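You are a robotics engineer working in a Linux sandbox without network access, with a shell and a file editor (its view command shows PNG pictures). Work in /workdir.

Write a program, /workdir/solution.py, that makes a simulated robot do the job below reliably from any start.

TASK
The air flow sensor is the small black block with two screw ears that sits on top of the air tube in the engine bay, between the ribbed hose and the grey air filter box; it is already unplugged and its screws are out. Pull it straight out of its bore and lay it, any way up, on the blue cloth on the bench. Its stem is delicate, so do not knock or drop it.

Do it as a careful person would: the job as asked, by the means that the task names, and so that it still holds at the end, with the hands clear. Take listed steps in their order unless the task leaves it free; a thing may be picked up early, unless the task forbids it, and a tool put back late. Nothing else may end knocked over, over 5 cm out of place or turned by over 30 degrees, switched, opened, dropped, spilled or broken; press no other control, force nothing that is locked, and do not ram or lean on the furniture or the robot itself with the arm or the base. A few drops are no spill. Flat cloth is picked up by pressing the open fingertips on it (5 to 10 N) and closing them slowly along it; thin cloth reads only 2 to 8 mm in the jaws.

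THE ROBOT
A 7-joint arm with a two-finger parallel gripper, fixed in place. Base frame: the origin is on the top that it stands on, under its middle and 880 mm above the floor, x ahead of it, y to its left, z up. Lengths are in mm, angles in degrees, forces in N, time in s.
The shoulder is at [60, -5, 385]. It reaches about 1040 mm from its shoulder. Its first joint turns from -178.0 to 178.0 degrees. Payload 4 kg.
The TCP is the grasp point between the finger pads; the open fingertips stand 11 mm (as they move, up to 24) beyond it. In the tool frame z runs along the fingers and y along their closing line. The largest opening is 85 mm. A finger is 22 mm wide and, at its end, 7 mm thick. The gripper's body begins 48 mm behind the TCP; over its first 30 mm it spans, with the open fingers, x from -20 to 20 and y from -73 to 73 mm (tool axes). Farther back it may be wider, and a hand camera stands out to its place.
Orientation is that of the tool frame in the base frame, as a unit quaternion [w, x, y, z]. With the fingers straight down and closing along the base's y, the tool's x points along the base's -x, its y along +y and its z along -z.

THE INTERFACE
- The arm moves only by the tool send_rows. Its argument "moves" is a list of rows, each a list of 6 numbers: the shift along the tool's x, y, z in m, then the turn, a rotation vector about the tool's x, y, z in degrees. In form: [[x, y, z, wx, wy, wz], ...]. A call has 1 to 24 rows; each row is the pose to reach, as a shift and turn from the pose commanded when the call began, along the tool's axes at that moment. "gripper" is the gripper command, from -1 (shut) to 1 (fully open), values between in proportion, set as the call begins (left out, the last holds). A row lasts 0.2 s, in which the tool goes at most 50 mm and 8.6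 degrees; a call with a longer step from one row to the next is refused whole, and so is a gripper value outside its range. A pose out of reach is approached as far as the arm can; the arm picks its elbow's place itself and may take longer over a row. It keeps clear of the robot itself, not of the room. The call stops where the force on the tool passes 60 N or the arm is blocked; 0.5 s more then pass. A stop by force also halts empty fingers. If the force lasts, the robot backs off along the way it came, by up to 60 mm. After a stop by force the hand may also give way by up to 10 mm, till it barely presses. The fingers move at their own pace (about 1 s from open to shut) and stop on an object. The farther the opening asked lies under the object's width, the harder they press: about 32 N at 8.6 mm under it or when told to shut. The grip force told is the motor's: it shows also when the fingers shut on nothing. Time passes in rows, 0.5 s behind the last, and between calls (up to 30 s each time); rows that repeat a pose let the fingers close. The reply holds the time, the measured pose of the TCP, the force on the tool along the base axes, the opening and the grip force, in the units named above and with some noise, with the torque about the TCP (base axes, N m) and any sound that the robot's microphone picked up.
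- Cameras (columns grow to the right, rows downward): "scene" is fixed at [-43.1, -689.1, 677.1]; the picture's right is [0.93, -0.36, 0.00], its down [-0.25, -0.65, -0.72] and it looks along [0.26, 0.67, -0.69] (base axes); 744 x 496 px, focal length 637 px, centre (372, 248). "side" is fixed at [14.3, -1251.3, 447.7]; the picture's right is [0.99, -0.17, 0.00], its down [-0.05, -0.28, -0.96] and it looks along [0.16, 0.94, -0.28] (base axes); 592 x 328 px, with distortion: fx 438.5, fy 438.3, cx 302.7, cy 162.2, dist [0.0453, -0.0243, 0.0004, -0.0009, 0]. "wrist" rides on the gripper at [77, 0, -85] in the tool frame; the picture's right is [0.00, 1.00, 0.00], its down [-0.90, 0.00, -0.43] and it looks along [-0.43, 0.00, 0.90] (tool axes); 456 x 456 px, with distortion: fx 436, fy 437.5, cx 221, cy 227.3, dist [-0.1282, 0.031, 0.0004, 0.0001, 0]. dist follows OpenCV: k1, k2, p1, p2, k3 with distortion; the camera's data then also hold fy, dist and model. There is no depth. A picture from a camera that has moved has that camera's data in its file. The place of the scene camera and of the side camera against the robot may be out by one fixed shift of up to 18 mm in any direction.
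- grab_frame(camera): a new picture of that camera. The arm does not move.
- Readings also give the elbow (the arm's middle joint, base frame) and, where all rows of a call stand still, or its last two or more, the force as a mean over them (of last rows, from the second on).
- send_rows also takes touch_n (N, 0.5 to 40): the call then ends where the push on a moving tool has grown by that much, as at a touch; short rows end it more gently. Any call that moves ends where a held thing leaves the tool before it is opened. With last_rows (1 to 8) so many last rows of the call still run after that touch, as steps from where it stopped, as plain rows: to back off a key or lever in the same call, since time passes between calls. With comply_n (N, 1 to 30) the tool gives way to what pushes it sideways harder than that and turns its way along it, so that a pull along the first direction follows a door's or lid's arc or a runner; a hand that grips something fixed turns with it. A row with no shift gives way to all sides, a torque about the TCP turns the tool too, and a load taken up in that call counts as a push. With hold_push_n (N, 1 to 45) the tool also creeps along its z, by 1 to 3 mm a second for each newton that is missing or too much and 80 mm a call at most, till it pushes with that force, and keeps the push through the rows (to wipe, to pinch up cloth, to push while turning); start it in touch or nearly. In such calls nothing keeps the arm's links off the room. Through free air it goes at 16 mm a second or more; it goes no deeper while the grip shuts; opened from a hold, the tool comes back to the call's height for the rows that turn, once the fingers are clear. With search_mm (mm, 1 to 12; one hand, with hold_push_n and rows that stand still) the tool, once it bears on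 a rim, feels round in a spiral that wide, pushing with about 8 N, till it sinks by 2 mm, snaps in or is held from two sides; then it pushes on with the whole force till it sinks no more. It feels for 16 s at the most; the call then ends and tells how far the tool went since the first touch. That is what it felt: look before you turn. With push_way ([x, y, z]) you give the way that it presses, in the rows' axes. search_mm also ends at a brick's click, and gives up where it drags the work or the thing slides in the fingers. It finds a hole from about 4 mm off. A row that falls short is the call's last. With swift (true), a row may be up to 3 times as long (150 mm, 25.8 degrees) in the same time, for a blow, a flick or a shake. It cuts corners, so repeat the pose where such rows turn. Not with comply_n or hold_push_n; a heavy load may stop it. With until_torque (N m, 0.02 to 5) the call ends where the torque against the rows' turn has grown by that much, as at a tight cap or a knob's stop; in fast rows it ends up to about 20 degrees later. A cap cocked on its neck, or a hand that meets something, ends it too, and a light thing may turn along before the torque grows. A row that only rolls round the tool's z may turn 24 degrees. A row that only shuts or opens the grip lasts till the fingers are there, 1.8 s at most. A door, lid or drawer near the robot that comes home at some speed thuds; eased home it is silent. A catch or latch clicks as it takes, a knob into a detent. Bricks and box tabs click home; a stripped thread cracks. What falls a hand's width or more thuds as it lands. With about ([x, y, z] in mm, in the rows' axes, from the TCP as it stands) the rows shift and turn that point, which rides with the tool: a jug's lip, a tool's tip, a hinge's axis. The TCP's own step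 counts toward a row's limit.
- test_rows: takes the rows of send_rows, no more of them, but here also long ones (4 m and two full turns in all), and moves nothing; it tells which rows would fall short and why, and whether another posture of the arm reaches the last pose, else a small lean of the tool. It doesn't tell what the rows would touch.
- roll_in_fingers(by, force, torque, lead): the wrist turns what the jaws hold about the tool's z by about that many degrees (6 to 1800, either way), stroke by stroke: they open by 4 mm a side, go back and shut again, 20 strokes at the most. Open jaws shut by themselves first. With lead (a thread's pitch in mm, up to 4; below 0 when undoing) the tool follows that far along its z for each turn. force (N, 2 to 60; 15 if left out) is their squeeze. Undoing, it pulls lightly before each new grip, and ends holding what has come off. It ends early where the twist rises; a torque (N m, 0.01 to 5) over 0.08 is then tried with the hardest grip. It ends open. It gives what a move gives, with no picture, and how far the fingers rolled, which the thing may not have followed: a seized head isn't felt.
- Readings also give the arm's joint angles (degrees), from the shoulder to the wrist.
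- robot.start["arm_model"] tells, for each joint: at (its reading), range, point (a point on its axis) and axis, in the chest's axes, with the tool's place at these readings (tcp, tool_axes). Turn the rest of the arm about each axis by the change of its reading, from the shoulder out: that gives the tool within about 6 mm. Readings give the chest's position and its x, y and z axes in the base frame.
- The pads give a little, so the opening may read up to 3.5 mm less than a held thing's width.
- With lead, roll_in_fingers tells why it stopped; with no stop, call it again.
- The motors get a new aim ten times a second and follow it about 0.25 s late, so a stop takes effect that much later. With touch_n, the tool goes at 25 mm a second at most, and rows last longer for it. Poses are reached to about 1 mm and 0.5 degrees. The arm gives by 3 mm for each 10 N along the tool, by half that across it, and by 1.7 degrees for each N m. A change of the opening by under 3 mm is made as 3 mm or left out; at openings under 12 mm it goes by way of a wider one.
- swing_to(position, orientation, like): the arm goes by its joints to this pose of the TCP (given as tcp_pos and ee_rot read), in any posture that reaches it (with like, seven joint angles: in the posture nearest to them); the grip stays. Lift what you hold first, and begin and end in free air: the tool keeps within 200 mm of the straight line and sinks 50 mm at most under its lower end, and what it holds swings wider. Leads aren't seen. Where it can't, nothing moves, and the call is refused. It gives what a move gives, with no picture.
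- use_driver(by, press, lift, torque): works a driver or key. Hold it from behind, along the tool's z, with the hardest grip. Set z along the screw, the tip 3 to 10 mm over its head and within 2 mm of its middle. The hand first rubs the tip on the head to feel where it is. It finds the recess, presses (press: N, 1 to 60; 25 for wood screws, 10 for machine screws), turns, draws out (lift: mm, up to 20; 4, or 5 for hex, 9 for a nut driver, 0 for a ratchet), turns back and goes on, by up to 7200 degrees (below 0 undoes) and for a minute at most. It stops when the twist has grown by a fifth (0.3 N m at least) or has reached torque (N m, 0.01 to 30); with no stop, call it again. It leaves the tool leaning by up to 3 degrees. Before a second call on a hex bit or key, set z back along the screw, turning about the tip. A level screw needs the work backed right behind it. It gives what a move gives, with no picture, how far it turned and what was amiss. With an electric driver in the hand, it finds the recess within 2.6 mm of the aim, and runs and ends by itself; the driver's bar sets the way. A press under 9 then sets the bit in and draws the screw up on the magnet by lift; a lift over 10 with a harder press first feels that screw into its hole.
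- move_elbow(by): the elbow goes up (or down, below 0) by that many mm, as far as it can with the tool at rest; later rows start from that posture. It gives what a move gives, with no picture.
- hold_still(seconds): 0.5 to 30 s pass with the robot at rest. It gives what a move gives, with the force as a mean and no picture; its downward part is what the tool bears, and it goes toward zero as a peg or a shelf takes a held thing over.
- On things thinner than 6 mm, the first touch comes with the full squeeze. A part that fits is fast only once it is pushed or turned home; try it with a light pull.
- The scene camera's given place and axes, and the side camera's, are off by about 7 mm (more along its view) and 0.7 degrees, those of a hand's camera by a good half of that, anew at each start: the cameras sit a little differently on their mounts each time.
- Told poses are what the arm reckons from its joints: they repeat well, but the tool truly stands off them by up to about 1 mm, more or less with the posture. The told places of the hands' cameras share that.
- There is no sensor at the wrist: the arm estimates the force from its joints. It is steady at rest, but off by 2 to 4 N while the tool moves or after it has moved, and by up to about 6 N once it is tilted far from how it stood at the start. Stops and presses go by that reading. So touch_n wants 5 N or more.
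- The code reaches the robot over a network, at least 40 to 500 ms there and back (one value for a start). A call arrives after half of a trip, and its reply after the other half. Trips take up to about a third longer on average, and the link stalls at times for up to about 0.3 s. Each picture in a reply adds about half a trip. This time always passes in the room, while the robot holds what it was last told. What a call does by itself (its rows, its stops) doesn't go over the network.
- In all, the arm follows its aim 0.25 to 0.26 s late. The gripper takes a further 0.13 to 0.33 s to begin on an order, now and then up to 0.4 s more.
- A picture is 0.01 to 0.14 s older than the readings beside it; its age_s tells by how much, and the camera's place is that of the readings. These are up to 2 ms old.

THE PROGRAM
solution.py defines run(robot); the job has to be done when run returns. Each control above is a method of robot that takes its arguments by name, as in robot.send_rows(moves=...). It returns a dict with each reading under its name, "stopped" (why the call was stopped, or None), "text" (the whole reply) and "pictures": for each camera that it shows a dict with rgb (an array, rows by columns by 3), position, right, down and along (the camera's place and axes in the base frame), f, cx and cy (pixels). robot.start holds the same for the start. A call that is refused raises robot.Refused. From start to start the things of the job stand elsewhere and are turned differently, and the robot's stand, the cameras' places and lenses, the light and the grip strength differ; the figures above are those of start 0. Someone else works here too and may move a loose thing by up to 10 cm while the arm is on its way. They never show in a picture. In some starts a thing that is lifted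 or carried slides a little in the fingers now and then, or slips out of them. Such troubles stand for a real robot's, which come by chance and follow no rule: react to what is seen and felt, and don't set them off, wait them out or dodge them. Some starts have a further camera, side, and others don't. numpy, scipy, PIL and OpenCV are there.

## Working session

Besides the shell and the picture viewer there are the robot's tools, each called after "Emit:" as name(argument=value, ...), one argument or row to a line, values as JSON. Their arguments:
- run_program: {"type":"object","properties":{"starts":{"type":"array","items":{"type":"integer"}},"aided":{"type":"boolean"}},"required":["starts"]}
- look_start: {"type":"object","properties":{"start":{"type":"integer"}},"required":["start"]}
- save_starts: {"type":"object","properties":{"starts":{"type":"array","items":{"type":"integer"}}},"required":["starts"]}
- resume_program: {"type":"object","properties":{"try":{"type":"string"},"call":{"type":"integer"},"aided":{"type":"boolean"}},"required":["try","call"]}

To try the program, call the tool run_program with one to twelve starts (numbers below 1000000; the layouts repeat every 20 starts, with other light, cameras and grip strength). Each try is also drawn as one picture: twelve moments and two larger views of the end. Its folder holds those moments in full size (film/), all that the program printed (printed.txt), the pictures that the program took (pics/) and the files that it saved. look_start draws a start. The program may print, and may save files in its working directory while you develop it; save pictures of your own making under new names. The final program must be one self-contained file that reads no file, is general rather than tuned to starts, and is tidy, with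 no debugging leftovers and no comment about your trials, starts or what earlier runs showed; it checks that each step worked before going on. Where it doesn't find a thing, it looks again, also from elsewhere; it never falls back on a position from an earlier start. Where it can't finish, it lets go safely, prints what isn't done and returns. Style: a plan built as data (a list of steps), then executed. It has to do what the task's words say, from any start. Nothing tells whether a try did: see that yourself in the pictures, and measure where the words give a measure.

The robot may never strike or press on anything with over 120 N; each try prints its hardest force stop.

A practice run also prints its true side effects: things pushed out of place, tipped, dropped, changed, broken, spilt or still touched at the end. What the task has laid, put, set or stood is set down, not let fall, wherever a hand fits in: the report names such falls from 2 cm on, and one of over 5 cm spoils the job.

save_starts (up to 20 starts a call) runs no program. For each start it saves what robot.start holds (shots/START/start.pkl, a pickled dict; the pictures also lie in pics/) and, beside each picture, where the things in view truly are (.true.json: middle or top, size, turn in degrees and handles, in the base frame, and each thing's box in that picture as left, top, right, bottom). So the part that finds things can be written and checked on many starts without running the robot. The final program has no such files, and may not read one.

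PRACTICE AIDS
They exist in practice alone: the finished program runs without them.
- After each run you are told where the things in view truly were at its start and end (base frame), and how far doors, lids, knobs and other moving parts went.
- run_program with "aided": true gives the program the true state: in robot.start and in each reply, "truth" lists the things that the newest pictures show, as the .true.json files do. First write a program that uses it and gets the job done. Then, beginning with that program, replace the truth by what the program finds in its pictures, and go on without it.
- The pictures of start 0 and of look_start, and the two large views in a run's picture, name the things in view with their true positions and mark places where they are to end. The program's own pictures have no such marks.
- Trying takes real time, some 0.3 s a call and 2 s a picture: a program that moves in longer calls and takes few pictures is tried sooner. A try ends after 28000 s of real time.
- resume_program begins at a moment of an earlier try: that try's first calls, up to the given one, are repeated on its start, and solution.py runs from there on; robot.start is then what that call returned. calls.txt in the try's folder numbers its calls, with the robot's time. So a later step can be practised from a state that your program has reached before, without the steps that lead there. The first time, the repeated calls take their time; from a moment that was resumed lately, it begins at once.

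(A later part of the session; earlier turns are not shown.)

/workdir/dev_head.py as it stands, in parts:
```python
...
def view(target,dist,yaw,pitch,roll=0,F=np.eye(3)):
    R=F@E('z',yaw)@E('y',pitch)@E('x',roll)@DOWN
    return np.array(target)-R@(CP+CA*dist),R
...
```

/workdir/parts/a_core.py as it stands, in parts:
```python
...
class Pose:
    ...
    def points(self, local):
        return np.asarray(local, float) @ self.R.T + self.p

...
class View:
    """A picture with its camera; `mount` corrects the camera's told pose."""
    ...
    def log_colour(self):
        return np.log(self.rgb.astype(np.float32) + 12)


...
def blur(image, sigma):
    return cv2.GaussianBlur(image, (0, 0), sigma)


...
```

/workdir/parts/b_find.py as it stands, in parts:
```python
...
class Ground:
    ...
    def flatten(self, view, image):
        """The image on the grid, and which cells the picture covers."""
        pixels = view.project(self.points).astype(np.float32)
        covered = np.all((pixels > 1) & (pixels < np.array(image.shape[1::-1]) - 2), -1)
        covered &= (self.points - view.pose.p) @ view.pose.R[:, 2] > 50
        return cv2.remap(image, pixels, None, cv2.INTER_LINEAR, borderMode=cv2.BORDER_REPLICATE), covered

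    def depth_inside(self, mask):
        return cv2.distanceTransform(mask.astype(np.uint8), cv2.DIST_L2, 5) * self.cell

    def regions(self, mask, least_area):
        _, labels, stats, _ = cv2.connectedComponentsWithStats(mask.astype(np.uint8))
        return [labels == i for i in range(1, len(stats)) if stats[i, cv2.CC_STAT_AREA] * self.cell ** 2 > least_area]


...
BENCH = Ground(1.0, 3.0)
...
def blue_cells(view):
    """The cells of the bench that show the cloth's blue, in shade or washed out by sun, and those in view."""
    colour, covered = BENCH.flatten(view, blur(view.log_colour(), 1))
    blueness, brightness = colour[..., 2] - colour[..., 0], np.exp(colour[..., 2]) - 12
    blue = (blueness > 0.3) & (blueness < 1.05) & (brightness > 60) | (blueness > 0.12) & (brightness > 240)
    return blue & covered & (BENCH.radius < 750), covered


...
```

```bash
cd /workdir && cat parts/b_find.py
```

```text
Sighting = namedtuple("Sighting", "view likeness pose points")


def fit_pattern(view, pose, slack):
    """Refines the sensor's pose on one picture; slack says how far each of its six numbers may be off."""
    pixel_mm = np.linalg.norm(pose.p - view.pose.p) / view.f[0]
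    grey = view.log_colour().mean(2)
    start, x, slack = pose.shifted(pose.R @ PAINT), np.zeros(6), np.array(slack, float)
    for softness in (2.2, 0.9):
        pattern = sensor_pattern(max(0.3, round(pixel_mm * np.hypot(softness, 0.8), 1)))
        image = blur(grey, softness)
        shown = pattern.holes_in_sight(start.nudged(x).inverse().points(view.pose.p) + PAINT)
        patches = [(points, standardise(values, points), weight)
                   for (points, values), weight, use in zip(pattern.patches, (1, 0.5, 0.5), [True, *shown]) if use]

        def misfits(x):
            at = start.nudged(x)
            return [weight * (standardise(sample(image, view.project(at.points(points - PAINT))), points) - values)
                    for points, values, weight in patches]

        x = least_squares(lambda x: np.concatenate(misfits(x) + [0.08 * x / slack]), x,
                          x_scale=np.minimum(slack, 10), max_nfev=25, ftol=1e-4).x
    top, *holes = [1 - misfit @ misfit / (2 * weight ** 2) for misfit, (_, _, weight) in zip(misfits(x), patches)]
    seen = [hole for hole, likeness in zip(EAR_HOLES[shown], holes) if likeness > 0.75]
    pose = start.nudged(x)
    return Sighting(view, top, pose.shifted(-pose.R @ PAINT), np.array([*TOP_MARKS, *seen]))


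def best_sighting(sightings, least):
    return max((s for s in sightings if s.likeness > least), key=lambda s: s.likeness, default=None)


def search_sensor(view):
    """Tries the sensor's top, at any heading, slope and height, round each yellow spot of a picture from above."""
    slopes = [np.eye(3)] + [spin(turn("z", way) @ [20, 0, 0]) for way in range(0, 360, 60)]
    turns = np.array([slope @ turn("z", heading) for slope in slopes for heading in range(0, 360, 6)])
    pattern, image = sensor_pattern(1.7), blur(view.log_colour().mean(2), 1.7)
    patches = [(np.einsum("hij,nj->hni", turns, points - PAINT), points, weight * standardise(values, points))
               for (points, values), weight in zip(pattern.patches, (1, 0.25, 0.25))]
    height = view.pose.p[2] - BAY_LEVEL

    def best_guess(ray):
        places = view.pose.p + np.outer(height / -ray[2] * 1.08 ** np.arange(-4, 4), ray)
        scores = np.array([sum(standardise(sample(image, view.project(place + offsets)), points) @ values
                               for offsets, points, values in patches) for place in places])
        i, j = np.unravel_index(scores.argmax(), scores.shape)
        return scores[i, j], Pose(places[i] - turns[j] @ PAINT, turns[j])

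    guesses = sorted((best_guess(view.ray(spot)) for spot in paint_spots(view, height, 12)), key=lambda g: -g[0])
    return best_sighting([fit_pattern(view, pose, (10, 10, 30, 20, 20, 10)) for _, pose in guesses[:3]], 0.7)


def track_sensor(view, guesses, within, slack, least):
    """The sensor in a picture, given guesses at its pose that may be `within` that far off."""
    sightings = []
    spots = paint_spots(view, np.linalg.norm(guesses[0].p - view.pose.p), 10)
    for guess in guesses:
        paint = guess.points(PAINT) - view.pose.p
        shifts = [view.ray(spot) * np.linalg.norm(paint) - paint for spot in spots]
        shifts = [shift for shift in shifts if np.linalg.norm(shift) < within][:2] or [np.zeros(3)]
        sightings += [fit_pattern(view, guess.shifted(shift), slack) for shift in shifts]
    return best_sighting(sightings, least)


def combine(sightings):
    """The sensor's pose and the hand camera's mounting error that explain all sightings, and the misfit in pixels.
    Each posture may be a little off; the pose is given as the last one tells it."""
    first = sightings[0].pose
    pixels = [s.view.project(s.pose.points(s.points)) for s in sightings]

    def misfit(x):
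        pose, mount, shifts = first.nudged(x[:6]), x[6:12], x[12:].reshape(-1, 3)
        return np.concatenate([(s.view.project(pose.points(s.points), s.view.told.shifted(shift).nudged(mount)) - seen).ravel()
                               for s, seen, shift in zip(sightings, pixels, shifts)])

    x = least_squares(lambda x: np.r_[misfit(x) / 0.3, x[6:9] / 5, x[9:12] / 0.5, x[12:] / 0.4],
                      np.zeros(12 + 3 * len(sightings))).x
    return first.nudged(x[:6]).shifted(-x[-3:]), x[6:12], np.sqrt(np.mean(misfit(x) ** 2))


class Ground:
    """A level grid of places, on which pictures are laid out flat."""

    def __init__(self, level, cell):
        line = np.arange(-850, 850, cell)
        self.cell = cell
        self.points = np.stack(np.meshgrid(line, line, [level]), -1)[:, :, 0] + FIRST_JOINT
        self.radius, self.azimuth = polar(self.points)

    def flatten(self, view, image):
        """The image on the grid, and which cells the picture covers."""
        pixels = view.project(self.points).astype(np.float32)
        covered = np.all((pixels > 1) & (pixels < np.array(image.shape[1::-1]) - 2), -1)
        covered &= (self.points - view.pose.p) @ view.pose.R[:, 2] > 50
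        return cv2.remap(image, pixels, None, cv2.INTER_LINEAR, borderMode=cv2.BORDER_REPLICATE), covered

    def depth_inside(self, mask):
        return cv2.distanceTransform(mask.astype(np.uint8), cv2.DIST_L2, 5) * self.cell

    def regions(self, mask, least_area):
        _, labels, stats, _ = cv2.connectedComponentsWithStats(mask.astype(np.uint8))
        return [labels == i for i in range(1, len(stats)) if stats[i, cv2.CC_STAT_AREA] * self.cell ** 2 > least_area]


def ribbed_places(view, count):
    """Where a picture shows a row of dark ribs, as the air hose has, ahead of the robot; the clearest first."""
    ground = Ground(BAY_LEVEL, 2.0)
    grey, covered = ground.flatten(view, view.log_colour().mean(2))
    detail = blur(grey, 0.6) - blur(grey, 3)
    detail /= np.sqrt(blur(detail ** 2, 3) + 0.03 ** 2)
    ribs = np.zeros_like(grey)
    for heading in range(0, 180, 12):
        along = (ground.points @ turn("z", heading)[:, 0]).astype(np.float32)
        for pitch in (10, 11.5, 13.3):
            phase = 2 * np.pi / pitch * along
            ribs = np.maximum(ribs, np.hypot(blur(detail * np.cos(phase), 8), blur(detail * np.sin(phase), 8)))
    ribs *= covered & (blur(grey, 8) < np.log(140))
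    ribs *= (ground.radius > 250) & (ground.radius < 700) & (abs(ground.azimuth) < 60)
    return [ground.points[int(row), int(column)] for column, row in peaks(ribs, 101, count, 0.1)]


BENCH = Ground(1.0, 3.0)
Cloth = namedtuple("Cloth", "outline things spot room")


def blue_cells(view):
    """The cells of the bench that show the cloth's blue, in shade or washed out by sun, and those in view."""
    colour, covered = BENCH.flatten(view, blur(view.log_colour(), 1))
    blueness, brightness = colour[..., 2] - colour[..., 0], np.exp(colour[..., 2]) - 12
    blue = (blueness > 0.3) & (blueness < 1.05) & (brightness > 60) | (blueness > 0.12) & (brightness > 240)
    return blue & covered & (BENCH.radius < 750), covered


def see_cloth(view):
    """The cloth's outline, what lies on it or hides it, and a clear spot near its middle; None if there is none."""
    blue = BENCH.depth_inside(blue_cells(view)[0]) > BENCH.cell
    region = max(BENCH.regions(blue, 6000), key=lambda r: BENCH.depth_inside(r).max(), default=None)
    if region is None:
        return None
    hull = cv2.convexHull(cv2.findNonZero(region.astype(np.uint8)))
    outline = cv2.fillConvexPoly(np.zeros(region.shape, np.uint8), hull, 1) > 0
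    things = BENCH.regions(BENCH.depth_inside(outline & ~region) > BENCH.cell, 500)
    room = BENCH.depth_inside(outline & ~np.any(things, 0))
    roomy = BENCH.points[room >= min(60, room.max())]
    spot = roomy[np.linalg.norm(roomy - BENCH.points[outline].mean(0), axis=1).argmin()]
    return Cloth(outline, things, spot, room.max()) if room.max() > 30 else None
```

```bash
cd /workdir && cat parts/c_job.py; cat t5.py
```

```text
# ---------------------------------------------------------------- the arm

class Setback(Exception):
    """A step didn't work; `resume` is the step to go on from, if there is one."""

    def __init__(self, why, resume=None):
        super().__init__(why)
        self.resume = resume


def looking_at(target, distance, heading, lean, frame=np.eye(3)):
    """The tool pose whose camera faces a target from the side `heading` of a frame's z axis.
    With no lean the fingers point down that axis; with a lean of CAMERA_PITCH the camera does."""
    R = frame @ turn("z", heading) @ turn("y", -lean) @ turn("x", 180)
    sight = turn("y", -CAMERA_PITCH) @ UP
    return Pose(target - R @ (CAMERA_PLACE + distance * sight), R)


class Arm:
    def __init__(self, robot):
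        self.robot, self.state, self.mount = robot, robot.start, np.zeros(6)

    @property
    def pose(self):
        w, x, y, z = self.state["ee_rot"]
        return Pose(self.state["tcp_pos"], Rotation.from_quat([x, y, z, w]).as_matrix())

    @property
    def last_joint(self):
        return self.state["joint angles"][6]

    def look(self, camera="wrist"):
        picture = self.robot.grab_frame(camera=camera)["pictures"][camera]
        return View(picture, self.mount) if camera == "wrist" else View(picture)

    def follow(self, poses, **options):
        """Runs through tool poses, one a row; False if something stopped it."""
        for first in range(0, len(poses), 24):
            here = self.pose.inverse()
            steps = [here @ pose for pose in poses[first:first + 24]]
            rows = [np.r_[step.p / 1000, rotvec(step.R)].tolist() for step in steps]
            self.state = self.robot.send_rows(moves=rows, **options)
            miss = (here @ self.pose).inverse() @ steps[-1]
            if self.state["stopped"] or np.linalg.norm(miss.p) > 8 or np.linalg.norm(rotvec(miss.R)) > 1.5:
                return False
        return True

    def slide(self, by, step, **options):
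        """A straight move at an even pace."""
        start, count = self.pose, int(np.ceil(np.linalg.norm(by) / step))
        return self.follow([start.shifted(by * i / count) for i in range(1, count + 1)], **options)

    def move(self, goal, step=40, **options):
        """An eased move round the robot's base, rolling the way that keeps the last joint off its ends."""
        start = self.pose
        (r0, a0), (r1, a1) = polar(start.p), polar(goal.p)
        _, _, z, w = Rotation.from_matrix(start.R.T @ goal.R).as_quat()
        roll = np.degrees(2 * np.arctan2(z, w))
        roll += 360 * np.round((self.last_joint - roll - (a1 - a0)) / 360) * (abs(wrapped(roll)) > 10)
        roll = wrapped(roll) if abs(wrapped(roll)) <= 10 else roll
        tilt = rotvec(goal.R @ turn("z", -roll) @ start.R.T)
        length = np.linalg.norm([r1 - r0, max(r0, r1) * np.radians(a1 - a0), goal.p[2] - start.p[2]])
        count = int(np.ceil(1.5 * max(length / step, (abs(roll) + np.linalg.norm(tilt)) / 7, 1)))
        eased = [t * t * (3 - 2 * t) for t in np.arange(1, count + 1) / count]
        return self.follow([Pose(place(r0 + (r1 - r0) * s, a0 + (a1 - a0) * s, start.p[2] + (goal.p[2] - start.p[2]) * s),
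                                 spin(tilt * s) @ start.R @ turn("z", roll * s)) for s in eased + [1]], **options)

    def reach(self, goal, resume, step=40, **options):
        if not self.move(goal, step, **options):
            raise Setback(f"the hand stopped short ({self.state['stopped'] or 'out of reach'})", resume)

    def rise_to(self, height, step=30):
        if self.pose.p[2] < height - 3:
            self.move(self.pose.shifted(UP * (height - self.pose.p[2])), step)

    def look_down_on(self, target):
        """A picture from high above a place, taken with the elbow up; None if the arm can't get there."""
        self.rise_to(TRAVEL_HEIGHT)
        radius, azimuth = polar(target)
        goal = looking_at(place(np.clip(radius, 330, 600), azimuth, 0), 360, azimuth + 225, CAMERA_PITCH)
        x, y, z, w = Rotation.from_matrix(goal.R).as_quat().tolist()
        try:
            self.state = self.robot.swing_to(position=goal.p.tolist(), orientation=[w, x, y, z],
                                             like=[float(azimuth), 45, 0, 75, 15, 80, -145])
        except self.robot.Refused:
            return None
        return self.look()

    def raise_elbow(self):
        try:
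            self.state = self.robot.move_elbow(by=250)
        except self.robot.Refused:
            pass

    def set_opening(self, width):
        self.follow([self.pose] * 3, gripper=2 * width / FULL_OPENING - 1)

    def force(self):
        self.state = self.robot.hold_still(seconds=0.5)
        return np.array(self.state["ft_force"])

    def holds_something(self):
        return self.state["grip_force"] > 10 and self.state["width"] > 8


# ---------------------------------------------------------------- the job

class Job:
    """What is known so far."""

    def __init__(self, robot):
        self.arm = Arm(robot)
        self.cloth = None
        self.sensor = None      # its pose in the bore
        self.hold = None        # its pose in the tool frame
        self.side = 1           # from which side the hand comes to the cloth
        self.pulled = False

    def grip_pose(self):
        R = turn("y", GRIP_LEAN) @ turn("x", 180)
        return self.sensor @ Pose(GRIP_TIPS - TIPS_BEYOND_TCP * R[:, 2], R)

    def lay_pose(self):
        """The tool pose that rests the held sensor on the cloth, with the hand camera uppermost."""
        spot, down = self.cloth.spot, unit(self.hold.R @ REST_DOWN)
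        ahead = unit(UP - down * down[2])
        heading = turn("z", polar(spot)[1] + 180 - 50 * self.side)[:, 0]
        R = np.c_[heading, -UP, np.cross(heading, -UP)] @ np.c_[ahead, down, np.cross(ahead, down)].T
        p = spot - R @ self.hold.points(SENSOR_MIDDLE)
        p[2] = REST_HEIGHT - (R @ self.hold.p)[2]
        return Pose(p, R)

    def hover_pose(self):
        """Behind and above the lay pose, where the hand camera sees the whole cloth past the sensor."""
        lay = self.lay_pose()
        return lay.shifted(-190 * lay.R[:, 2])

    def check_held(self):
        if not self.arm.holds_something():
            raise Setback("the sensor has slipped out of the fingers", find_sensor)

    def carry(self, goal, resume, step=30, **options):
        try:
            self.arm.reach(goal, resume, step, **options)
        finally:
            self.check_held()

    def update_hold(self, view):
        """Takes in how the sensor sits in the fingers now; False if the picture doesn't tell."""
        tool = self.arm.pose
        guesses = [tool @ self.hold.nudged(np.r_[0, 0, 0, 0, pivot, 0]) for pivot in (0, -12, 12)]
        seen = track_sensor(view, guesses, 20, (5, 1, 5, 2, 10, 2), 0.55)
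        if seen is None or len(seen.points) == len(TOP_MARKS):
            return False
        hold = tool.inverse() @ seen.pose
        change = self.hold.inverse() @ hold
        print("HOLD", round(seen.likeness, 2), change.p.round(1), rotvec(change.R).round(1))
        if np.linalg.norm(change.p[::2]) > 3 or np.linalg.norm(rotvec(change.R)) > 3:
            print("The sensor has shifted in the fingers; allowing for it.")
            self.hold = hold
        return True


def find_cloth(job):
    arm = job.arm

    def views():
        yield View(arm.robot.start["pictures"]["scene"])
        for azimuth in sorted(range(-100, 101, 40), key=lambda a: abs(a - polar(arm.pose.p)[1])):
            yield arm.look_down_on(place(350, azimuth, 0))
            yield arm.look("scene")

    job.cloth = next(filter(None, (see_cloth(view) for view in views() if view)), None)
    if job.cloth is None:
        raise Setback("no blue cloth is to be seen")


def find_sensor(job):
    """Looks down on what may be the ribbed hose, then on the rest of the bay."""
    arm = job.arm
    job.pulled = False
    arm.set_opening(FULL_OPENING)

    def targets():
        yield from ribbed_places(View(arm.robot.start["pictures"]["scene"]), 2)
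        yield from ribbed_places(arm.look("scene"), 2)
        yield from (place(radius, azimuth, 0) for azimuth in (0, -22, 22, -44, 44) for radius in (420, 600))

    for target in targets():
        view = arm.look_down_on(target)
        seen = view and search_sensor(view)
        if seen:
            print("SEEN", round(seen.likeness, 2), seen.pose.p.round(), target.round())
            job.sensor = seen.pose
            return
    raise Setback("the sensor is nowhere to be seen")


def measure_sensor(job):
    """Close pictures from all round give the bore's axis, free of the hand camera's mounting error."""
    arm = job.arm
    towards_camera = job.sensor.R.T @ arm.pose.R[:, 0]
    heading = np.degrees(np.arctan2(towards_camera[1], towards_camera[0]))
    way = 1 if arm.last_joint < 0 else -1
    sightings = []
    for distance, further, lean in CLOSE_LOOKS:
        goal = looking_at(job.sensor.p, distance, heading + way * further, lean, job.sensor.R)
        arm.reach(goal, find_sensor)
        seen = track_sensor(arm.look(), [job.sensor], 25, (5, 5, 15, 10, 10, 6), 0.62)
        print("LOOK", seen and (round(seen.likeness, 2), len(seen.points)), arm.state["joint angles"])
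        if seen:
            sightings.append(seen)
            job.sensor, arm.mount, _ = combine(sightings)
    arm.raise_elbow()
    arm.reach(job.grip_pose().shifted(55 * job.sensor.R[:, 2]), find_sensor)
    seen = track_sensor(arm.look(), [job.sensor], 10, (5, 5, 15, 10, 10, 6), 0.62)
    if seen is None or len(sightings) < 3:
        raise Setback("the sensor doesn't show clearly from close by", find_sensor)
    job.sensor, arm.mount, misfit = combine(sightings + [seen])
    print("POSE", round(seen.likeness, 2), job.sensor.p.round(1), job.sensor.R[:, 2].round(3), job.sensor.R[:, 0].round(3), arm.mount.round(1), round(misfit, 2))
    if misfit > 0.8:
        raise Setback("the pictures of the sensor disagree", find_sensor)


def grip_sensor(job):
    arm, grip = job.arm, job.grip_pose()
    arm.reach(grip.shifted(25 * job.sensor.R[:, 2]), find_sensor, 15, gripper=2 * GRIP_GAP / FULL_OPENING - 1)
    arm.reach(grip, find_sensor, 3, touch_n=8)
    free = arm.force()
    arm.set_opening(0)
    if not arm.holds_something() or abs(arm.state["width"] - GRIP_WIDTH) > 4:
        raise Setback(f"the fingers shut to {arm.state['width']} mm, which isn't the sensor's width", find_sensor)
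    for _ in range(3):
        sideways = (arm.force() - free) @ grip.R[:, 1]
        print("GRIP", arm.state["width"], round(sideways, 1), (arm.pose.p - grip.p).round(1))
        if abs(sideways) < 3.5:
            break
        arm.slide(grip.R[:, 1] * np.clip(0.15 * sideways, -1.5, 1.5), 0.5)
    job.hold = arm.pose.inverse() @ job.sensor


def pull_out(job):
    """Slowly past the seal, then on along the bore's axis till the stem is well clear."""
    arm, axis = job.arm, job.sensor.R[:, 2]
    for length, step, limit in ((8, 1, 45), (STEM_LENGTH + 17, 3.5, 15)):
        went = arm.slide(axis * length, step, touch_n=limit)
        job.check_held()
        if not went:
            raise Setback("the sensor binds in its bore", find_sensor)
    job.pulled = True
    job.carry(arm.pose.shifted(UP * max(20, CARRY_HEIGHT - arm.pose.p[2])), None)


def carry_to_cloth(job):
    """Turns the sensor on its side on the way, and looks at the cloth afresh, since it may have been moved."""
    arm = job.arm
    job.side = 1 if arm.last_joint > 0 else -1
    job.carry(job.hover_pose(), None)
    arm.raise_elbow()
    for _ in range(4):
        view, aimed_at = arm.look(), job.cloth.spot
        job.update_hold(view)
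        cloth = see_cloth(view) or see_cloth(arm.look("scene"))
        if cloth:
            print("CLOTH", cloth.spot, round(cloth.room), aimed_at)
            job.cloth = cloth
            if cloth.room > 45 and np.linalg.norm(cloth.spot - aimed_at) < 40:
                return
        job.carry(job.hover_pose().shifted(UP * (0 if cloth else 80)), None)
    raise Setback("no clear spot on the cloth is to be seen")


def come_down(job):
    """Stops just above the spot, to see that the cloth and the hold are as they were."""
    arm = job.arm
    job.carry(job.lay_pose().shifted(35 * UP), carry_to_cloth)
    view = arm.look()
    blue, covered = blue_cells(view)
    beyond_sensor = covered & (view.project(BENCH.points)[..., 1] < 0.4 * len(view.rgb))
    expected = job.cloth.outline & ~np.any(job.cloth.things, 0)
    changed = (blue != expected)[beyond_sensor].sum() * BENCH.cell ** 2
    print("CHANGED", changed)
    if changed > 4000:
        raise Setback("the cloth has been moved", carry_to_cloth)
    margin = 10 if job.update_hold(view) else 25
    job.carry(job.lay_pose().shifted(margin * UP), carry_to_cloth, 4, touch_n=8)


def touch_down(job):
    """Creeps down till the cloth bears the sensor; a touch at an unexpected height has to repeat itself."""
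    arm, expected, last = job.arm, job.lay_pose().p[2], np.inf
    for _ in range(4):
        went = arm.slide(UP * (expected - 12 - arm.pose.p[2]), 0.6, touch_n=5)
        job.check_held()
        height = arm.pose.p[2]
        print("TOUCH", went, round(height - expected, 1))
        if went:
            break
        if abs(height - expected) < 3 or abs(height - last) < 1.5:
            return
        last = height
        arm.slide(3 * UP, 1)
    raise Setback("the cloth isn't felt under the sensor", carry_to_cloth)


def let_go(job):
    arm = job.arm
    arm.set_opening(GRIP_GAP)
    if arm.state["width"] < GRIP_GAP - 4:
        raise Setback("the fingers haven't opened", let_go)
    arm.slide(-40 * arm.pose.R[:, 2], 5)
    arm.move(job.hover_pose(), gripper=1)


def check_result(job):
    """Something of the sensor's size has to lie at the spot, with cloth all round it."""
    arm = job.arm
    for rise in (0, 100):
        arm.rise_to(arm.pose.p[2] + rise)
        cloth = see_cloth(arm.look())
        for thing in cloth.things if cloth else []:
            off = np.linalg.norm(BENCH.points[thing].mean(0) - job.cloth.spot)
            print("THING", round(off), thing.sum() * BENCH.cell ** 2, BENCH.depth_inside(cloth.outline)[thing].min())
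            if off < 60 and BENCH.depth_inside(cloth.outline)[thing].min() > 8:
                return
    raise Setback("the sensor isn't seen lying on the cloth")


# Distance, turn round the sensor and lean of each close picture.
CLOSE_LOOKS = [(210, 0, 25), (170, 15, 0), (180, 110, 0), (185, 185, 28), (170, 240, 0)]

PLAN = [
    ("find the cloth", find_cloth),
    ("find the sensor", find_sensor),
    ("measure how it sits", measure_sensor),
    ("grip it", grip_sensor),
    ("pull it out of its bore", pull_out),
    ("carry it to the cloth", carry_to_cloth),
    ("bring it down", come_down),
    ("rest it on the cloth", touch_down),
    ("let go", let_go),
    ("check that it lies on the cloth", check_result),
]


def run(robot):
    job, actions, index = Job(robot), [action for _, action in PLAN], 0
    while index < len(PLAN):
        name, action = PLAN[index]
        try:
            action(job)
            index += 1
        except Setback as setback:
            print(f"Could not {name}: {setback}.", job.arm.state["text"])
            return
    print("The sensor lies on the cloth and the hand is clear.")
import glob,pickle,time
from solution import *
from dev_head import view
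np.set_printoptions(precision=1,suppress=True)
p,R=view([500,-100,0],200,25,20);g=looking_at(np.array([500,-100,0]),200,205,20);print(p-g.p,abs(R-g.R).max())
o=[]
for s in sorted(int(x.split('/')[1]) for x in glob.glob('shots/*')):
    st=pickle.load(open(f'shots/{s}/start.pkl','rb'));v=View(st['pictures']['scene'])
    t=time.time();c=see_cloth(v);t1=time.time();r=ribbed_places(v,2);t2=time.time()
    o.append('%d c%d/%d r%d'%(s,np.linalg.norm(c.spot-[40,-260,1]),c.room,np.linalg.norm(r[0][:2]-[516,-188])) if c else f'{s} none')
print(' | '.join(o),t1-t,t2-t1)
```

Emit:
run_program(
  starts=[21,22,23],
)

```text
start 21: the program crashed; ended at 54 s after 28 calls; force stops 0; side effects: airflow sensor is still touched; picture: runs/008_start21/film.png
truly, at the start (base frame, mm): air flow sensor middle [509.0, -192.0, -61.0], turned -59.0 degrees; shop cloth middle [40.0, -260.0, 1.0], its own corners [[-69.0, -172.0, 1.0], [-48.0, -369.0, 1.0], [150.0, -349.0, 3.0], [129.0, -150.0, 1.0]], 100% lying open; pliers middle [138.0, -527.0, 8.0], turned 80.0 degrees; torch middle [20.0, -607.0, 22.0], turned -78.0 degrees; cross-head screwdriver middle [219.0, -250.0, 13.0], turned -104.0 degrees; cross-head screwdriver middle [-58.0, -595.0, 13.0], turned -82.0 degrees
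truly, at the end (base frame, mm): air flow sensor middle [509.0, -192.0, -61.0], turned -59.0 degrees; shop cloth middle [40.0, -260.0, 1.0], its own corners [[-69.0, -172.0, 1.0], [-48.0, -369.0, 1.0], [150.0, -349.0, 3.0], [129.0, -150.0, 1.0]], 100% lying open; sensor wiring plug middle [548.0, -130.0, -63.0], turned -79.0 degrees; plug latch middle [555.0, -126.0, -59.0], turned to -0.0 degrees (shut 0.0, open 9.0); sensor wire middle [587.0, -137.0, -81.0]; sensor cleaner can middle [625.0, -393.0, 37.0], turned -133.0 degrees; fuse box lid middle [649.0, -388.0, -75.0], turned -90.0 degrees; spray button middle [625.0, -393.0, 138.0], slid to -0.0 (shut 0.0, open 3.0); cross-head screwdriver middle [219.0, -250.0, 13.0], turned -104.0 degrees; steel parts dish middle [210.0, -10.0, 21.0], turned -90.0 degrees; oil filler cap middle [675.0, 170.0, -30.0], turned -90.0 degrees
truly, parts that move: spray button slides from 0 (shut) to 3 (open) mm: -0 at the start, -0 to -0 on the way, -0 at the end; plug latch turns from 0 (shut) to 9 (open) degrees: -0 at the start, -0 to -0 on the way, -0 at the end
SEEN 0.89 [ 519. -193.  -42.] [460. -70. -50.]
LOOK (np.float64(0.88), 7) [-3.4, 77.8, 5.0, 47.5, 18.2, 86.0, -145.7]
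LOOK (np.float64(0.87), 7) [-18.3, 62.1, -5.7, 81.9, 20.1, 48.4, -129.7]
LOOK (np.float64(0.86), 6) [-30.3, 65.1, -28.2, 80.2, 42.2, 58.4, -49.3]
LOOK (np.float64(0.84), 7) [-64.8, 70.5, -53.8, 98.6, 60.2, 41.2, 25.8]
LOOK (np.float64(0.83), 6) [-41.1, 74.3, -51.7, 81.0, 65.0, 70.6, 68.2]
POSE 0.81 [ 515.7 -188.4  -31.4] [0.225 0.111 0.968] [-0.512  0.859  0.02 ] [ 2.   2.3 -2.8 -0.   0.1  0.4] 0.17
GRIP 40.0 1.1 [ 1.  -0.1  0.9]
Traceback (most recent call last):
  File "solution.py", line 719, in run
    action(job)
    ~~~~~~^^^^^
  File "solution.py", line 614, in pull_out
    went = arm.slide(axis * length, step, touch_n=limit)
  File "solution.py", line 419, in slide
    return self.follow([start.shifted(by * i / count) for i in range(1, count + 1)], **options)
           ~~~~~~~~~~~^^^^^^^^^^^^^^^^^^^^^^^^^^^^^^^^^^^^^^^^^^^^^^^^^^^^^^^^^^^^^^^^^^^^^^^^^
  File "solution.py", line 410, in follow
    self.state = self.robot.send_rows(moves=rows, **options)
                 ~~~~~~~~~~~~~~~~~~~~^^^^^^^^^^^^^^^^^^^^^^^
Refused: 45 is not a number from 0.5 to 40

start 22: the program crashed; ended at 43 s after 23 calls; force stops 0; side effects: airflow sensor is still touched; picture: runs/008_start22/film.png
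truly, at the start (base frame, mm): air flow sensor middle [509.0, -192.0, -61.0], turned -59.0 degrees; shop cloth middle [40.0, -260.0, 1.0], its own corners [[-69.0, -172.0, 1.0], [-48.0, -369.0, 1.0], [150.0, -349.0, 3.0], [129.0, -150.0, 1.0]], 100% lying open; spray button middle [625.0, -393.0, 138.0], slid to -0.0 (shut 0.0, open 3.0); plug latch middle [555.0, -126.0, -59.0], turned to -0.0 degrees (shut 0.0, open 9.0); sensor wiring plug middle [548.0, -130.0, -63.0], turned -79.0 degrees; sensor cleaner can middle [625.0, -393.0, 37.0], turned -133.0 degrees; sensor wire middle [587.0, -137.0, -81.0]; sensor wire middle [587.0, -136.0, -81.0]; sensor wire middle [588.0, -135.0, -81.0]; cross-head screw middle [210.0, -30.0, 23.0], turned -90.0 degrees; steel parts dish middle [210.0, -10.0, 21.0], turned -90.0 degrees; cross-head screw middle [210.0, 10.0, 23.0], turned -90.0 degrees; fuse box lid middle [649.0, -388.0, -75.0], turned -90.0 degrees
truly, at the end (base frame, mm): air flow sensor middle [509.0, -192.0, -61.0], turned -59.0 degrees; shop cloth middle [40.0, -260.0, 1.0], its own corners [[-69.0, -172.0, 1.0], [-48.0, -369.0, 1.0], [150.0, -349.0, 3.0], [129.0, -150.0, 1.0]], 100% lying open; sensor wiring plug middle [548.0, -130.0, -63.0], turned -79.0 degrees; plug latch middle [555.0, -126.0, -59.0], turned to -0.0 degrees (shut 0.0, open 9.0); sensor wire middle [587.0, -137.0, -81.0]; sensor wire middle [587.0, -136.0, -81.0]; sensor wire middle [588.0, -135.0, -81.0]; sensor cleaner can middle [625.0, -393.0, 37.0], turned -133.0 degrees; fuse box lid middle [649.0, -388.0, -75.0], turned -90.0 degrees; spray button middle [625.0, -393.0, 138.0], slid to -0.0 (shut 0.0, open 3.0); cross-head screw middle [210.0, -30.0, 23.0], turned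 -90.0 degrees; steel parts dish middle [210.0, -10.0, 21.0], turned -90.0 degrees; cross-head screw middle [210.0, 10.0, 23.0], turned -90.0 degrees; oil filler cap middle [675.0, 170.0, -30.0], turned -90.0 degrees
truly, parts that move: spray button slides from 0 (shut) to 3 (open) mm: -0 at the start, -0 to -0 on the way, -0 at the end; plug latch turns from 0 (shut) to 9 (open) degrees: -0 at the start, -0 to -0 on the way, -0 at the end
SEEN 0.87 [ 521. -189.  -52.] [428. -90. -50.]
LOOK (np.float64(0.87), 7) [-2.9, 80.6, 6.8, 43.3, 15.8, 88.6, -148.0]
LOOK (np.float64(0.85), 7) [-17.4, 62.5, -4.2, 82.9, 18.6, 45.9, -131.5]
LOOK (np.float64(0.87), 6) [-29.4, 64.2, -26.6, 82.6, 41.5, 55.9, -52.9]
LOOK (np.float64(0.85), 7) [-64.2, 68.7, -51.5, 100.6, 60.4, 37.7, 22.3]
LOOK (np.float64(0.81), 6) [-41.1, 74.5, -51.8, 80.9, 64.8, 71.0, 65.6]
POSE 0.82 [ 514.4 -187.2  -31.1] [0.226 0.108 0.968] [-0.512  0.859  0.024] [ -0.8  -1.5 -12.9   0.1   0.3   0.3] 0.16
GRIP 40.0 2.2 [ 0.5  0.1 -0.3]
Traceback (most recent call last):
  File "solution.py", line 719, in run
    action(job)
    ~~~~~~^^^^^
  File "solution.py", line 614, in pull_out
    went = arm.slide(axis * length, step, touch_n=limit)
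  File "solution.py", line 419, in slide
    return self.follow([start.shifted(by * i / count) for i in range(1, count + 1)], **options)
           ~~~~~~~~~~~^^^^^^^^^^^^^^^^^^^^^^^^^^^^^^^^^^^^^^^^^^^^^^^^^^^^^^^^^^^^^^^^^^^^^^^^^
  File "solution.py", line 410, in follow
    self.state = self.robot.send_rows(moves=rows, **options)
                 ~~~~~~~~~~~~~~~~~~~~^^^^^^^^^^^^^^^^^^^^^^^
Refused: 45 is not a number from 0.5 to 40

start 23: the program crashed; ended at 56 s after 26 calls; force stops 0; side effects: airflow sensor is still touched; picture: runs/008_start23/film.png
truly, at the start (base frame, mm): air flow sensor middle [509.0, -192.0, -61.0], turned -59.0 degrees; shop cloth middle [40.0, -260.0, 1.0], its own corners [[-69.0, -172.0, 1.0], [-48.0, -369.0, 1.0], [150.0, -349.0, 3.0], [129.0, -150.0, 1.0]], 100% lying open; cross-head screwdriver middle [219.0, -356.0, 13.0], turned -104.0 degrees; pliers middle [138.0, -633.0, 8.0], turned 80.0 degrees; torch middle [20.0, -713.0, 22.0], turned -78.0 degrees; cross-head screwdriver middle [-58.0, -701.0, 13.0], turned -82.0 degrees; spray can cap middle [250.0, -800.0, 25.0], turned -90.0 degrees
truly, at the end (base frame, mm): air flow sensor middle [509.0, -192.0, -61.0], turned -59.0 degrees; shop cloth middle [40.0, -260.0, 1.0], its own corners [[-69.0, -172.0, 1.0], [-48.0, -369.0, 1.0], [150.0, -349.0, 3.0], [129.0, -150.0, 1.0]], 100% lying open; sensor wiring plug middle [548.0, -130.0, -63.0], turned -79.0 degrees; plug latch middle [555.0, -126.0, -59.0], turned to -0.0 degrees (shut 0.0, open 9.0); sensor wire middle [587.0, -137.0, -81.0]; sensor wire middle [587.0, -136.0, -81.0]; sensor wire middle [588.0, -135.0, -81.0]; sensor cleaner can middle [625.0, -393.0, 37.0],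 turned -133.0 degrees; fuse box lid middle [649.0, -388.0, -75.0], turned -90.0 degrees; spray button middle [625.0, -393.0, 138.0], slid to -0.0 (shut 0.0, open 3.0); cross-head screw middle [210.0, -30.0, 23.0], turned -90.0 degrees; steel parts dish middle [210.0, -10.0, 21.0], turned -90.0 degrees; cross-head screw middle [210.0, 10.0, 23.0], turned -90.0 degrees; oil filler cap middle [675.0, 170.0, -30.0], turned -90.0 degrees; cross-head screwdriver middle [219.0, -356.0, 13.0], turned -104.0 degrees
truly, parts that move: spray button slides from 0 (shut) to 3 (open) mm: -0 at the start, -0 to -0 on the way, -0 at the end; plug latch turns from 0 (shut) to 9 (open) degrees: -0 at the start, -0 to -0 on the way, -0 at the end
SEEN 0.86 [ 515. -196.  -49.] [ 448. -110.  -50.]
LOOK (np.float64(0.87), 7) [-4.9, 81.8, 5.0, 40.5, 17.0, 91.4, -148.6]
LOOK (np.float64(0.86), 7) [-18.8, 63.1, -5.8, 80.7, 19.5, 49.4, -134.4]
LOOK (np.float64(0.86), 6) [-29.9, 65.3, -28.2, 79.9, 42.0, 59.2, -54.8]
LOOK (np.float64(0.84), 7) [-63.6, 67.7, -50.9, 102.1, 63.0, 36.4, 16.4]
LOOK (np.float64(0.82), 6) [-40.7, 74.3, -51.1, 80.5, 64.5, 71.1, 63.1]
POSE 0.85 [ 514.3 -189.1  -30.8] [0.229 0.11  0.967] [-0.506  0.862  0.022] [ 2.5  0.4 -9.2 -0.4  0.2  0.4] 0.14
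GRIP 40.0 2.4 [ 1.6  0.6 -0.1]
Traceback (most recent call last):
  File "solution.py", line 719, in run
    action(job)
    ~~~~~~^^^^^
  File "solution.py", line 614, in pull_out
    went = arm.slide(axis * length, step, touch_n=limit)
  File "solution.py", line 419, in slide
    return self.follow([start.shifted(by * i / count) for i in range(1, count + 1)], **options)
           ~~~~~~~~~~~^^^^^^^^^^^^^^^^^^^^^^^^^^^^^^^^^^^^^^^^^^^^^^^^^^^^^^^^^^^^^^^^^^^^^^^^^
  File "solution.py", line 410, in follow
    self.state = self.robot.send_rows(moves=rows, **options)
                 ~~~~~~~~~~~~~~~~~~~~^^^^^^^^^^^^^^^^^^^^^^^
Refused: 45 is not a number from 0.5 to 40
```

```bash
cd /workdir && sed -i 's/((8, 1, 45), /((8, 1, 40), /' parts/c_job.py && cat parts/a_core.py parts/b_find.py parts/c_job.py > solution.py
cat > t6.py <<'E'
import glob,pickle
from solution import *
np.set_printoptions(precision=2,suppress=True)
for s in sorted(int(x.split('/')[1]) for x in glob.glob('shots/*')):
    st=pickle.load(open(f'shots/{s}/start.pkl','rb'));v=View(st['pictures']['scene'])
    colour,cov=BENCH.flatten(v,blur(v.log_colour(),1))
    blue=BENCH.depth_inside(blue_cells(v)[0])>BENCH.cell
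    rs=BENCH.regions(blue,6000)
    if len(rs)>1:
        print(s,[(BENCH.points[r].mean(0)[:2].round().tolist(),int(r.sum()*9),int(BENCH.depth_inside(r).max()),np.median(np.exp(colour[r])-12,0).round().tolist()) for r in rs])
E
python3 t6.py
python3 -c "
from PIL import Image
a=[Image.open(f'shots/{s}/pics/000_scene.png') for s in (136,7344)]
m=Image.new('RGB',(sum(i.width for i in a),max(i.height for i in a)));x=0
for i in a: m.paste(i,(x,0));x+=i.width
m.save('pics/m1.png')"
```

```text
0 [([48.0, -240.0], 37188, 57, [134.0, 174.0, 224.0]), ([-152.0, 688.0], 6651, 27, [34.0, 51.0, 81.0])]
2 [([24.0, -241.0], 36279, 63, [99.0, 138.0, 181.0]), ([-30.0, 676.0], 15066, 58, [26.0, 43.0, 69.0])]
3 [([47.0, -271.0], 34848, 91, [153.0, 215.0, 253.0]), ([-187.0, 604.0], 19728, 63, [40.0, 66.0, 110.0])]
12 [([32.0, -219.0], 40113, 100, [106.0, 153.0, 217.0]), ([11.0, 680.0], 15147, 36, [30.0, 47.0, 79.0])]
14 [([20.0, -277.0], 35271, 84, [111.0, 164.0, 222.0]), ([61.0, 655.0], 58986, 81, [29.0, 50.0, 82.0])]
17 [([41.0, -245.0], 37593, 73, [131.0, 180.0, 245.0]), ([-175.0, 645.0], 19845, 63, [38.0, 61.0, 101.0])]
120 [([57.0, -260.0], 37224, 96, [103.0, 151.0, 205.0]), ([68.0, 638.0], 50697, 46, [28.0, 48.0, 78.0])]
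122 [([38.0, -256.0], 36702, 57, [106.0, 145.0, 194.0]), ([-285.0, 591.0], 7614, 36, [32.0, 48.0, 77.0])]
124 [([60.0, -267.0], 37755, 97, [120.0, 166.0, 229.0]), ([113.0, 625.0], 49932, 79, [32.0, 52.0, 87.0])]
127 [([35.0, -239.0], 38727, 99, [115.0, 163.0, 231.0]), ([92.0, 697.0], 15444, 42, [31.0, 50.0, 86.0])]
135 [([49.0, -263.0], 38925, 99, [102.0, 152.0, 221.0]), ([-212.0, 610.0], 17523, 50, [25.0, 44.0, 79.0])]
136 [([41.0, -290.0], 28278, 58, [122.0, 174.0, 237.0]), ([5.0, 610.0], 45531, 77, [32.0, 53.0, 87.0])]
137 [([58.0, -253.0], 37773, 97, [87.0, 127.0, 174.0]), ([-261.0, 623.0], 12339, 50, [24.0, 39.0, 66.0])]
138 [([32.0, -260.0], 38079, 98, [109.0, 152.0, 208.0]), ([-290.0, 629.0], 6030, 30, [30.0, 48.0, 80.0])]
139 [([74.0, -267.0], 36252, 96, [114.0, 163.0, 221.0]), ([105.0, 664.0], 49077, 81, [31.0, 49.0, 81.0])]
7340 [([33.0, -254.0], 31104, 45, [155.0, 197.0, 235.0]), ([40.0, 653.0], 41922, 32, [24.0, 40.0, 69.0])]
7341 [([55.0, -256.0], 36567, 96, [133.0, 189.0, 252.0]), ([-263.0, 591.0], 18801, 54, [36.0, 60.0, 98.0])]
7344 [([53.0, -264.0], 36504, 74, [97.0, 139.0, 188.0]), ([-14.0, 652.0], 47349, 87, [30.0, 47.0, 75.0])]
7347 [([45.0, -228.0], 39753, 99, [116.0, 171.0, 231.0]), ([-181.0, 665.0], 13257, 37, [29.0, 50.0, 81.0])]
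7353 [([39.0, -246.0], 38286, 98, [117.0, 166.0, 221.0]), ([-273.0, 626.0], 9459, 36, [31.0, 51.0, 82.0])]
7356 [([45.0, -237.0], 37737, 99, [127.0, 184.0, 252.0]), ([-172.0, 647.0], 6579, 28, [35.0, 59.0, 100.0])]
7357 [([58.0, -262.0], 35622, 94, [115.0, 166.0, 225.0]), ([-97.0, 588.0], 13140, 45, [32.0, 52.0, 84.0]), ([101.0, 580.0], 7920, 39, [31.0, 49.0, 79.0])]
```

View /workdir/pics/m1.png

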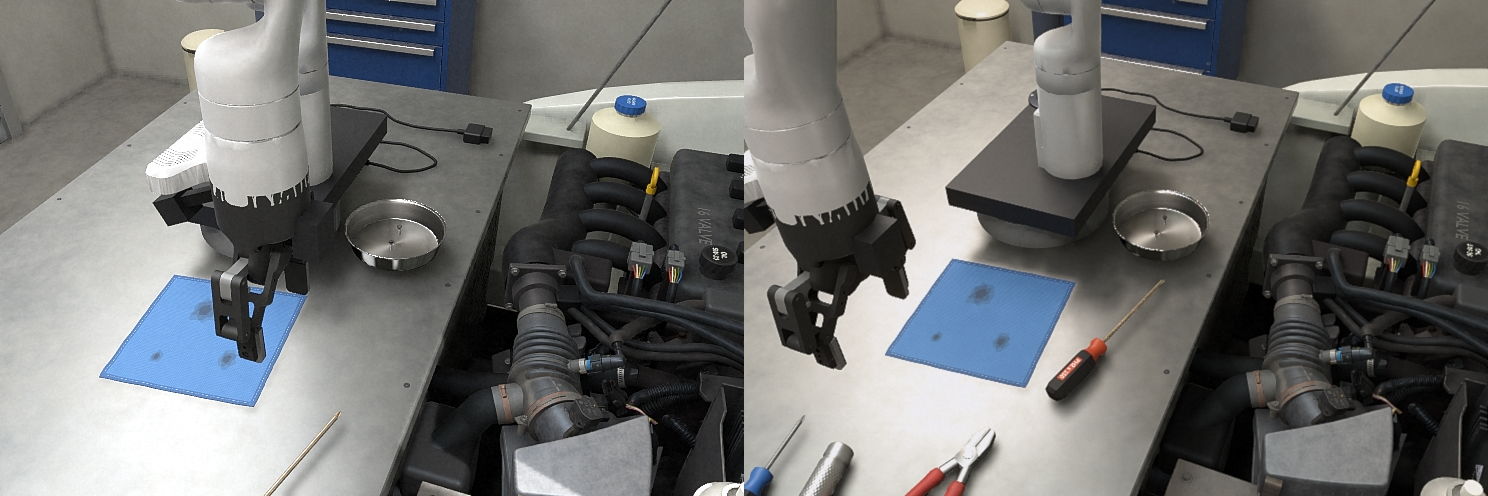

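```bash
cd /workdir && python3 - <<'E'
import re
s=open('parts/b_find.py').read()
old=s[s.index('def blue_cells'):s.index('    if region is None')]
new='''def blue_cells(view):
    """The cells of the bench that show blue, in shade or washed out by sun, their brightness, and the cells in view."""
    colour, covered = BENCH.flatten(view, blur(view.log_colour(), 1))
    blueness, brightness = colour[..., 2] - colour[..., 0], np.exp(colour[..., 2]) - 12
    blue = (blueness > 0.3) & (blueness < 1.05) & (brightness > 60) | (blueness > 0.12) & (brightness > 240)
    return blue & covered & (BENCH.radius < 750), brightness, covered


def see_cloth(view):
    """The cloth's outline, what lies on it or hides it, and a clear spot near its middle; None if there is none."""
    blue, brightness, _ = blue_cells(view)
    regions = BENCH.regions(BENCH.depth_inside(blue) > BENCH.cell, 6000)
    light = [region for region in regions if np.percentile(brightness[region], 60) > 125]
    region = max(light, key=lambda r: BENCH.depth_inside(r).max(), default=None)
'''
s=s.replace(old,new)
open('parts/b_find.py','w').write(s)
s=open('parts/c_job.py').read()
s=s.replace("blue, covered = blue_cells(view)","blue, _, covered = blue_cells(view)")
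open('parts/c_job.py','w').write(s)
E
cat parts/a_core.py parts/b_find.py parts/c_job.py > solution.py; python3 t5.py
```

```text
[0. 0. 0.] 2.220446049250313e-16
0 c20/99 r139 | 1 c9/99 r129 | 2 c25/99 r156 | 3 c13/92 r106 | 4 c6/99 r137 | 5 c19/84 r155 | 6 c31/92 r106 | 7 c34/98 r114 | 8 c23/98 r111 | 9 c20/94 r136 | 10 c8/90 r138 | 11 c10/99 r133 | 12 c40/102 r308 | 13 c13/94 r115 | 14 c24/92 r127 | 15 c28/81 r150 | 16 c7/99 r132 | 17 c16/99 r135 | 18 c20/76 r128 | 19 c23/75 r109 | 120 c16/99 r114 | 121 c27/78 r126 | 122 c4/99 r134 | 123 c12/80 r138 | 124 c20/99 r109 | 125 c16/75 r147 | 126 c29/102 r145 | 127 c22/101 r147 | 128 c18/78 r107 | 129 c13/90 r109 | 130 c29/84 r128 | 131 c12/99 r131 | 132 c12/99 r129 | 133 c20/89 r153 | 134 c11/99 r114 | 135 c10/100 r119 | 136 c61/61 r105 | 137 c20/99 r124 | 138 c8/99 r129 | 139 c34/97 r111 | 7340 c8/85 r136 | 7341 c16/97 r124 | 7342 c14/100 r138 | 7343 c22/86 r141 | 7344 c13/97 r121 | 7345 c17/90 r141 | 7346 c20/93 r145 | 7347 c31/101 r150 | 7348 c10/99 r136 | 7349 c16/100 r111 | 7350 c16/72 r119 | 7351 c31/78 r161 | 7352 c10/91 r106 | 7353 c13/99 r144 | 7354 c20/97 r111 | 7355 c10/91 r97 | 7356 c22/100 r141 | 7357 c19/96 r648 | 7358 c14/83 r122 | 7359 c29/98 r104 0.08979201316833496 2.730788230895996
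```

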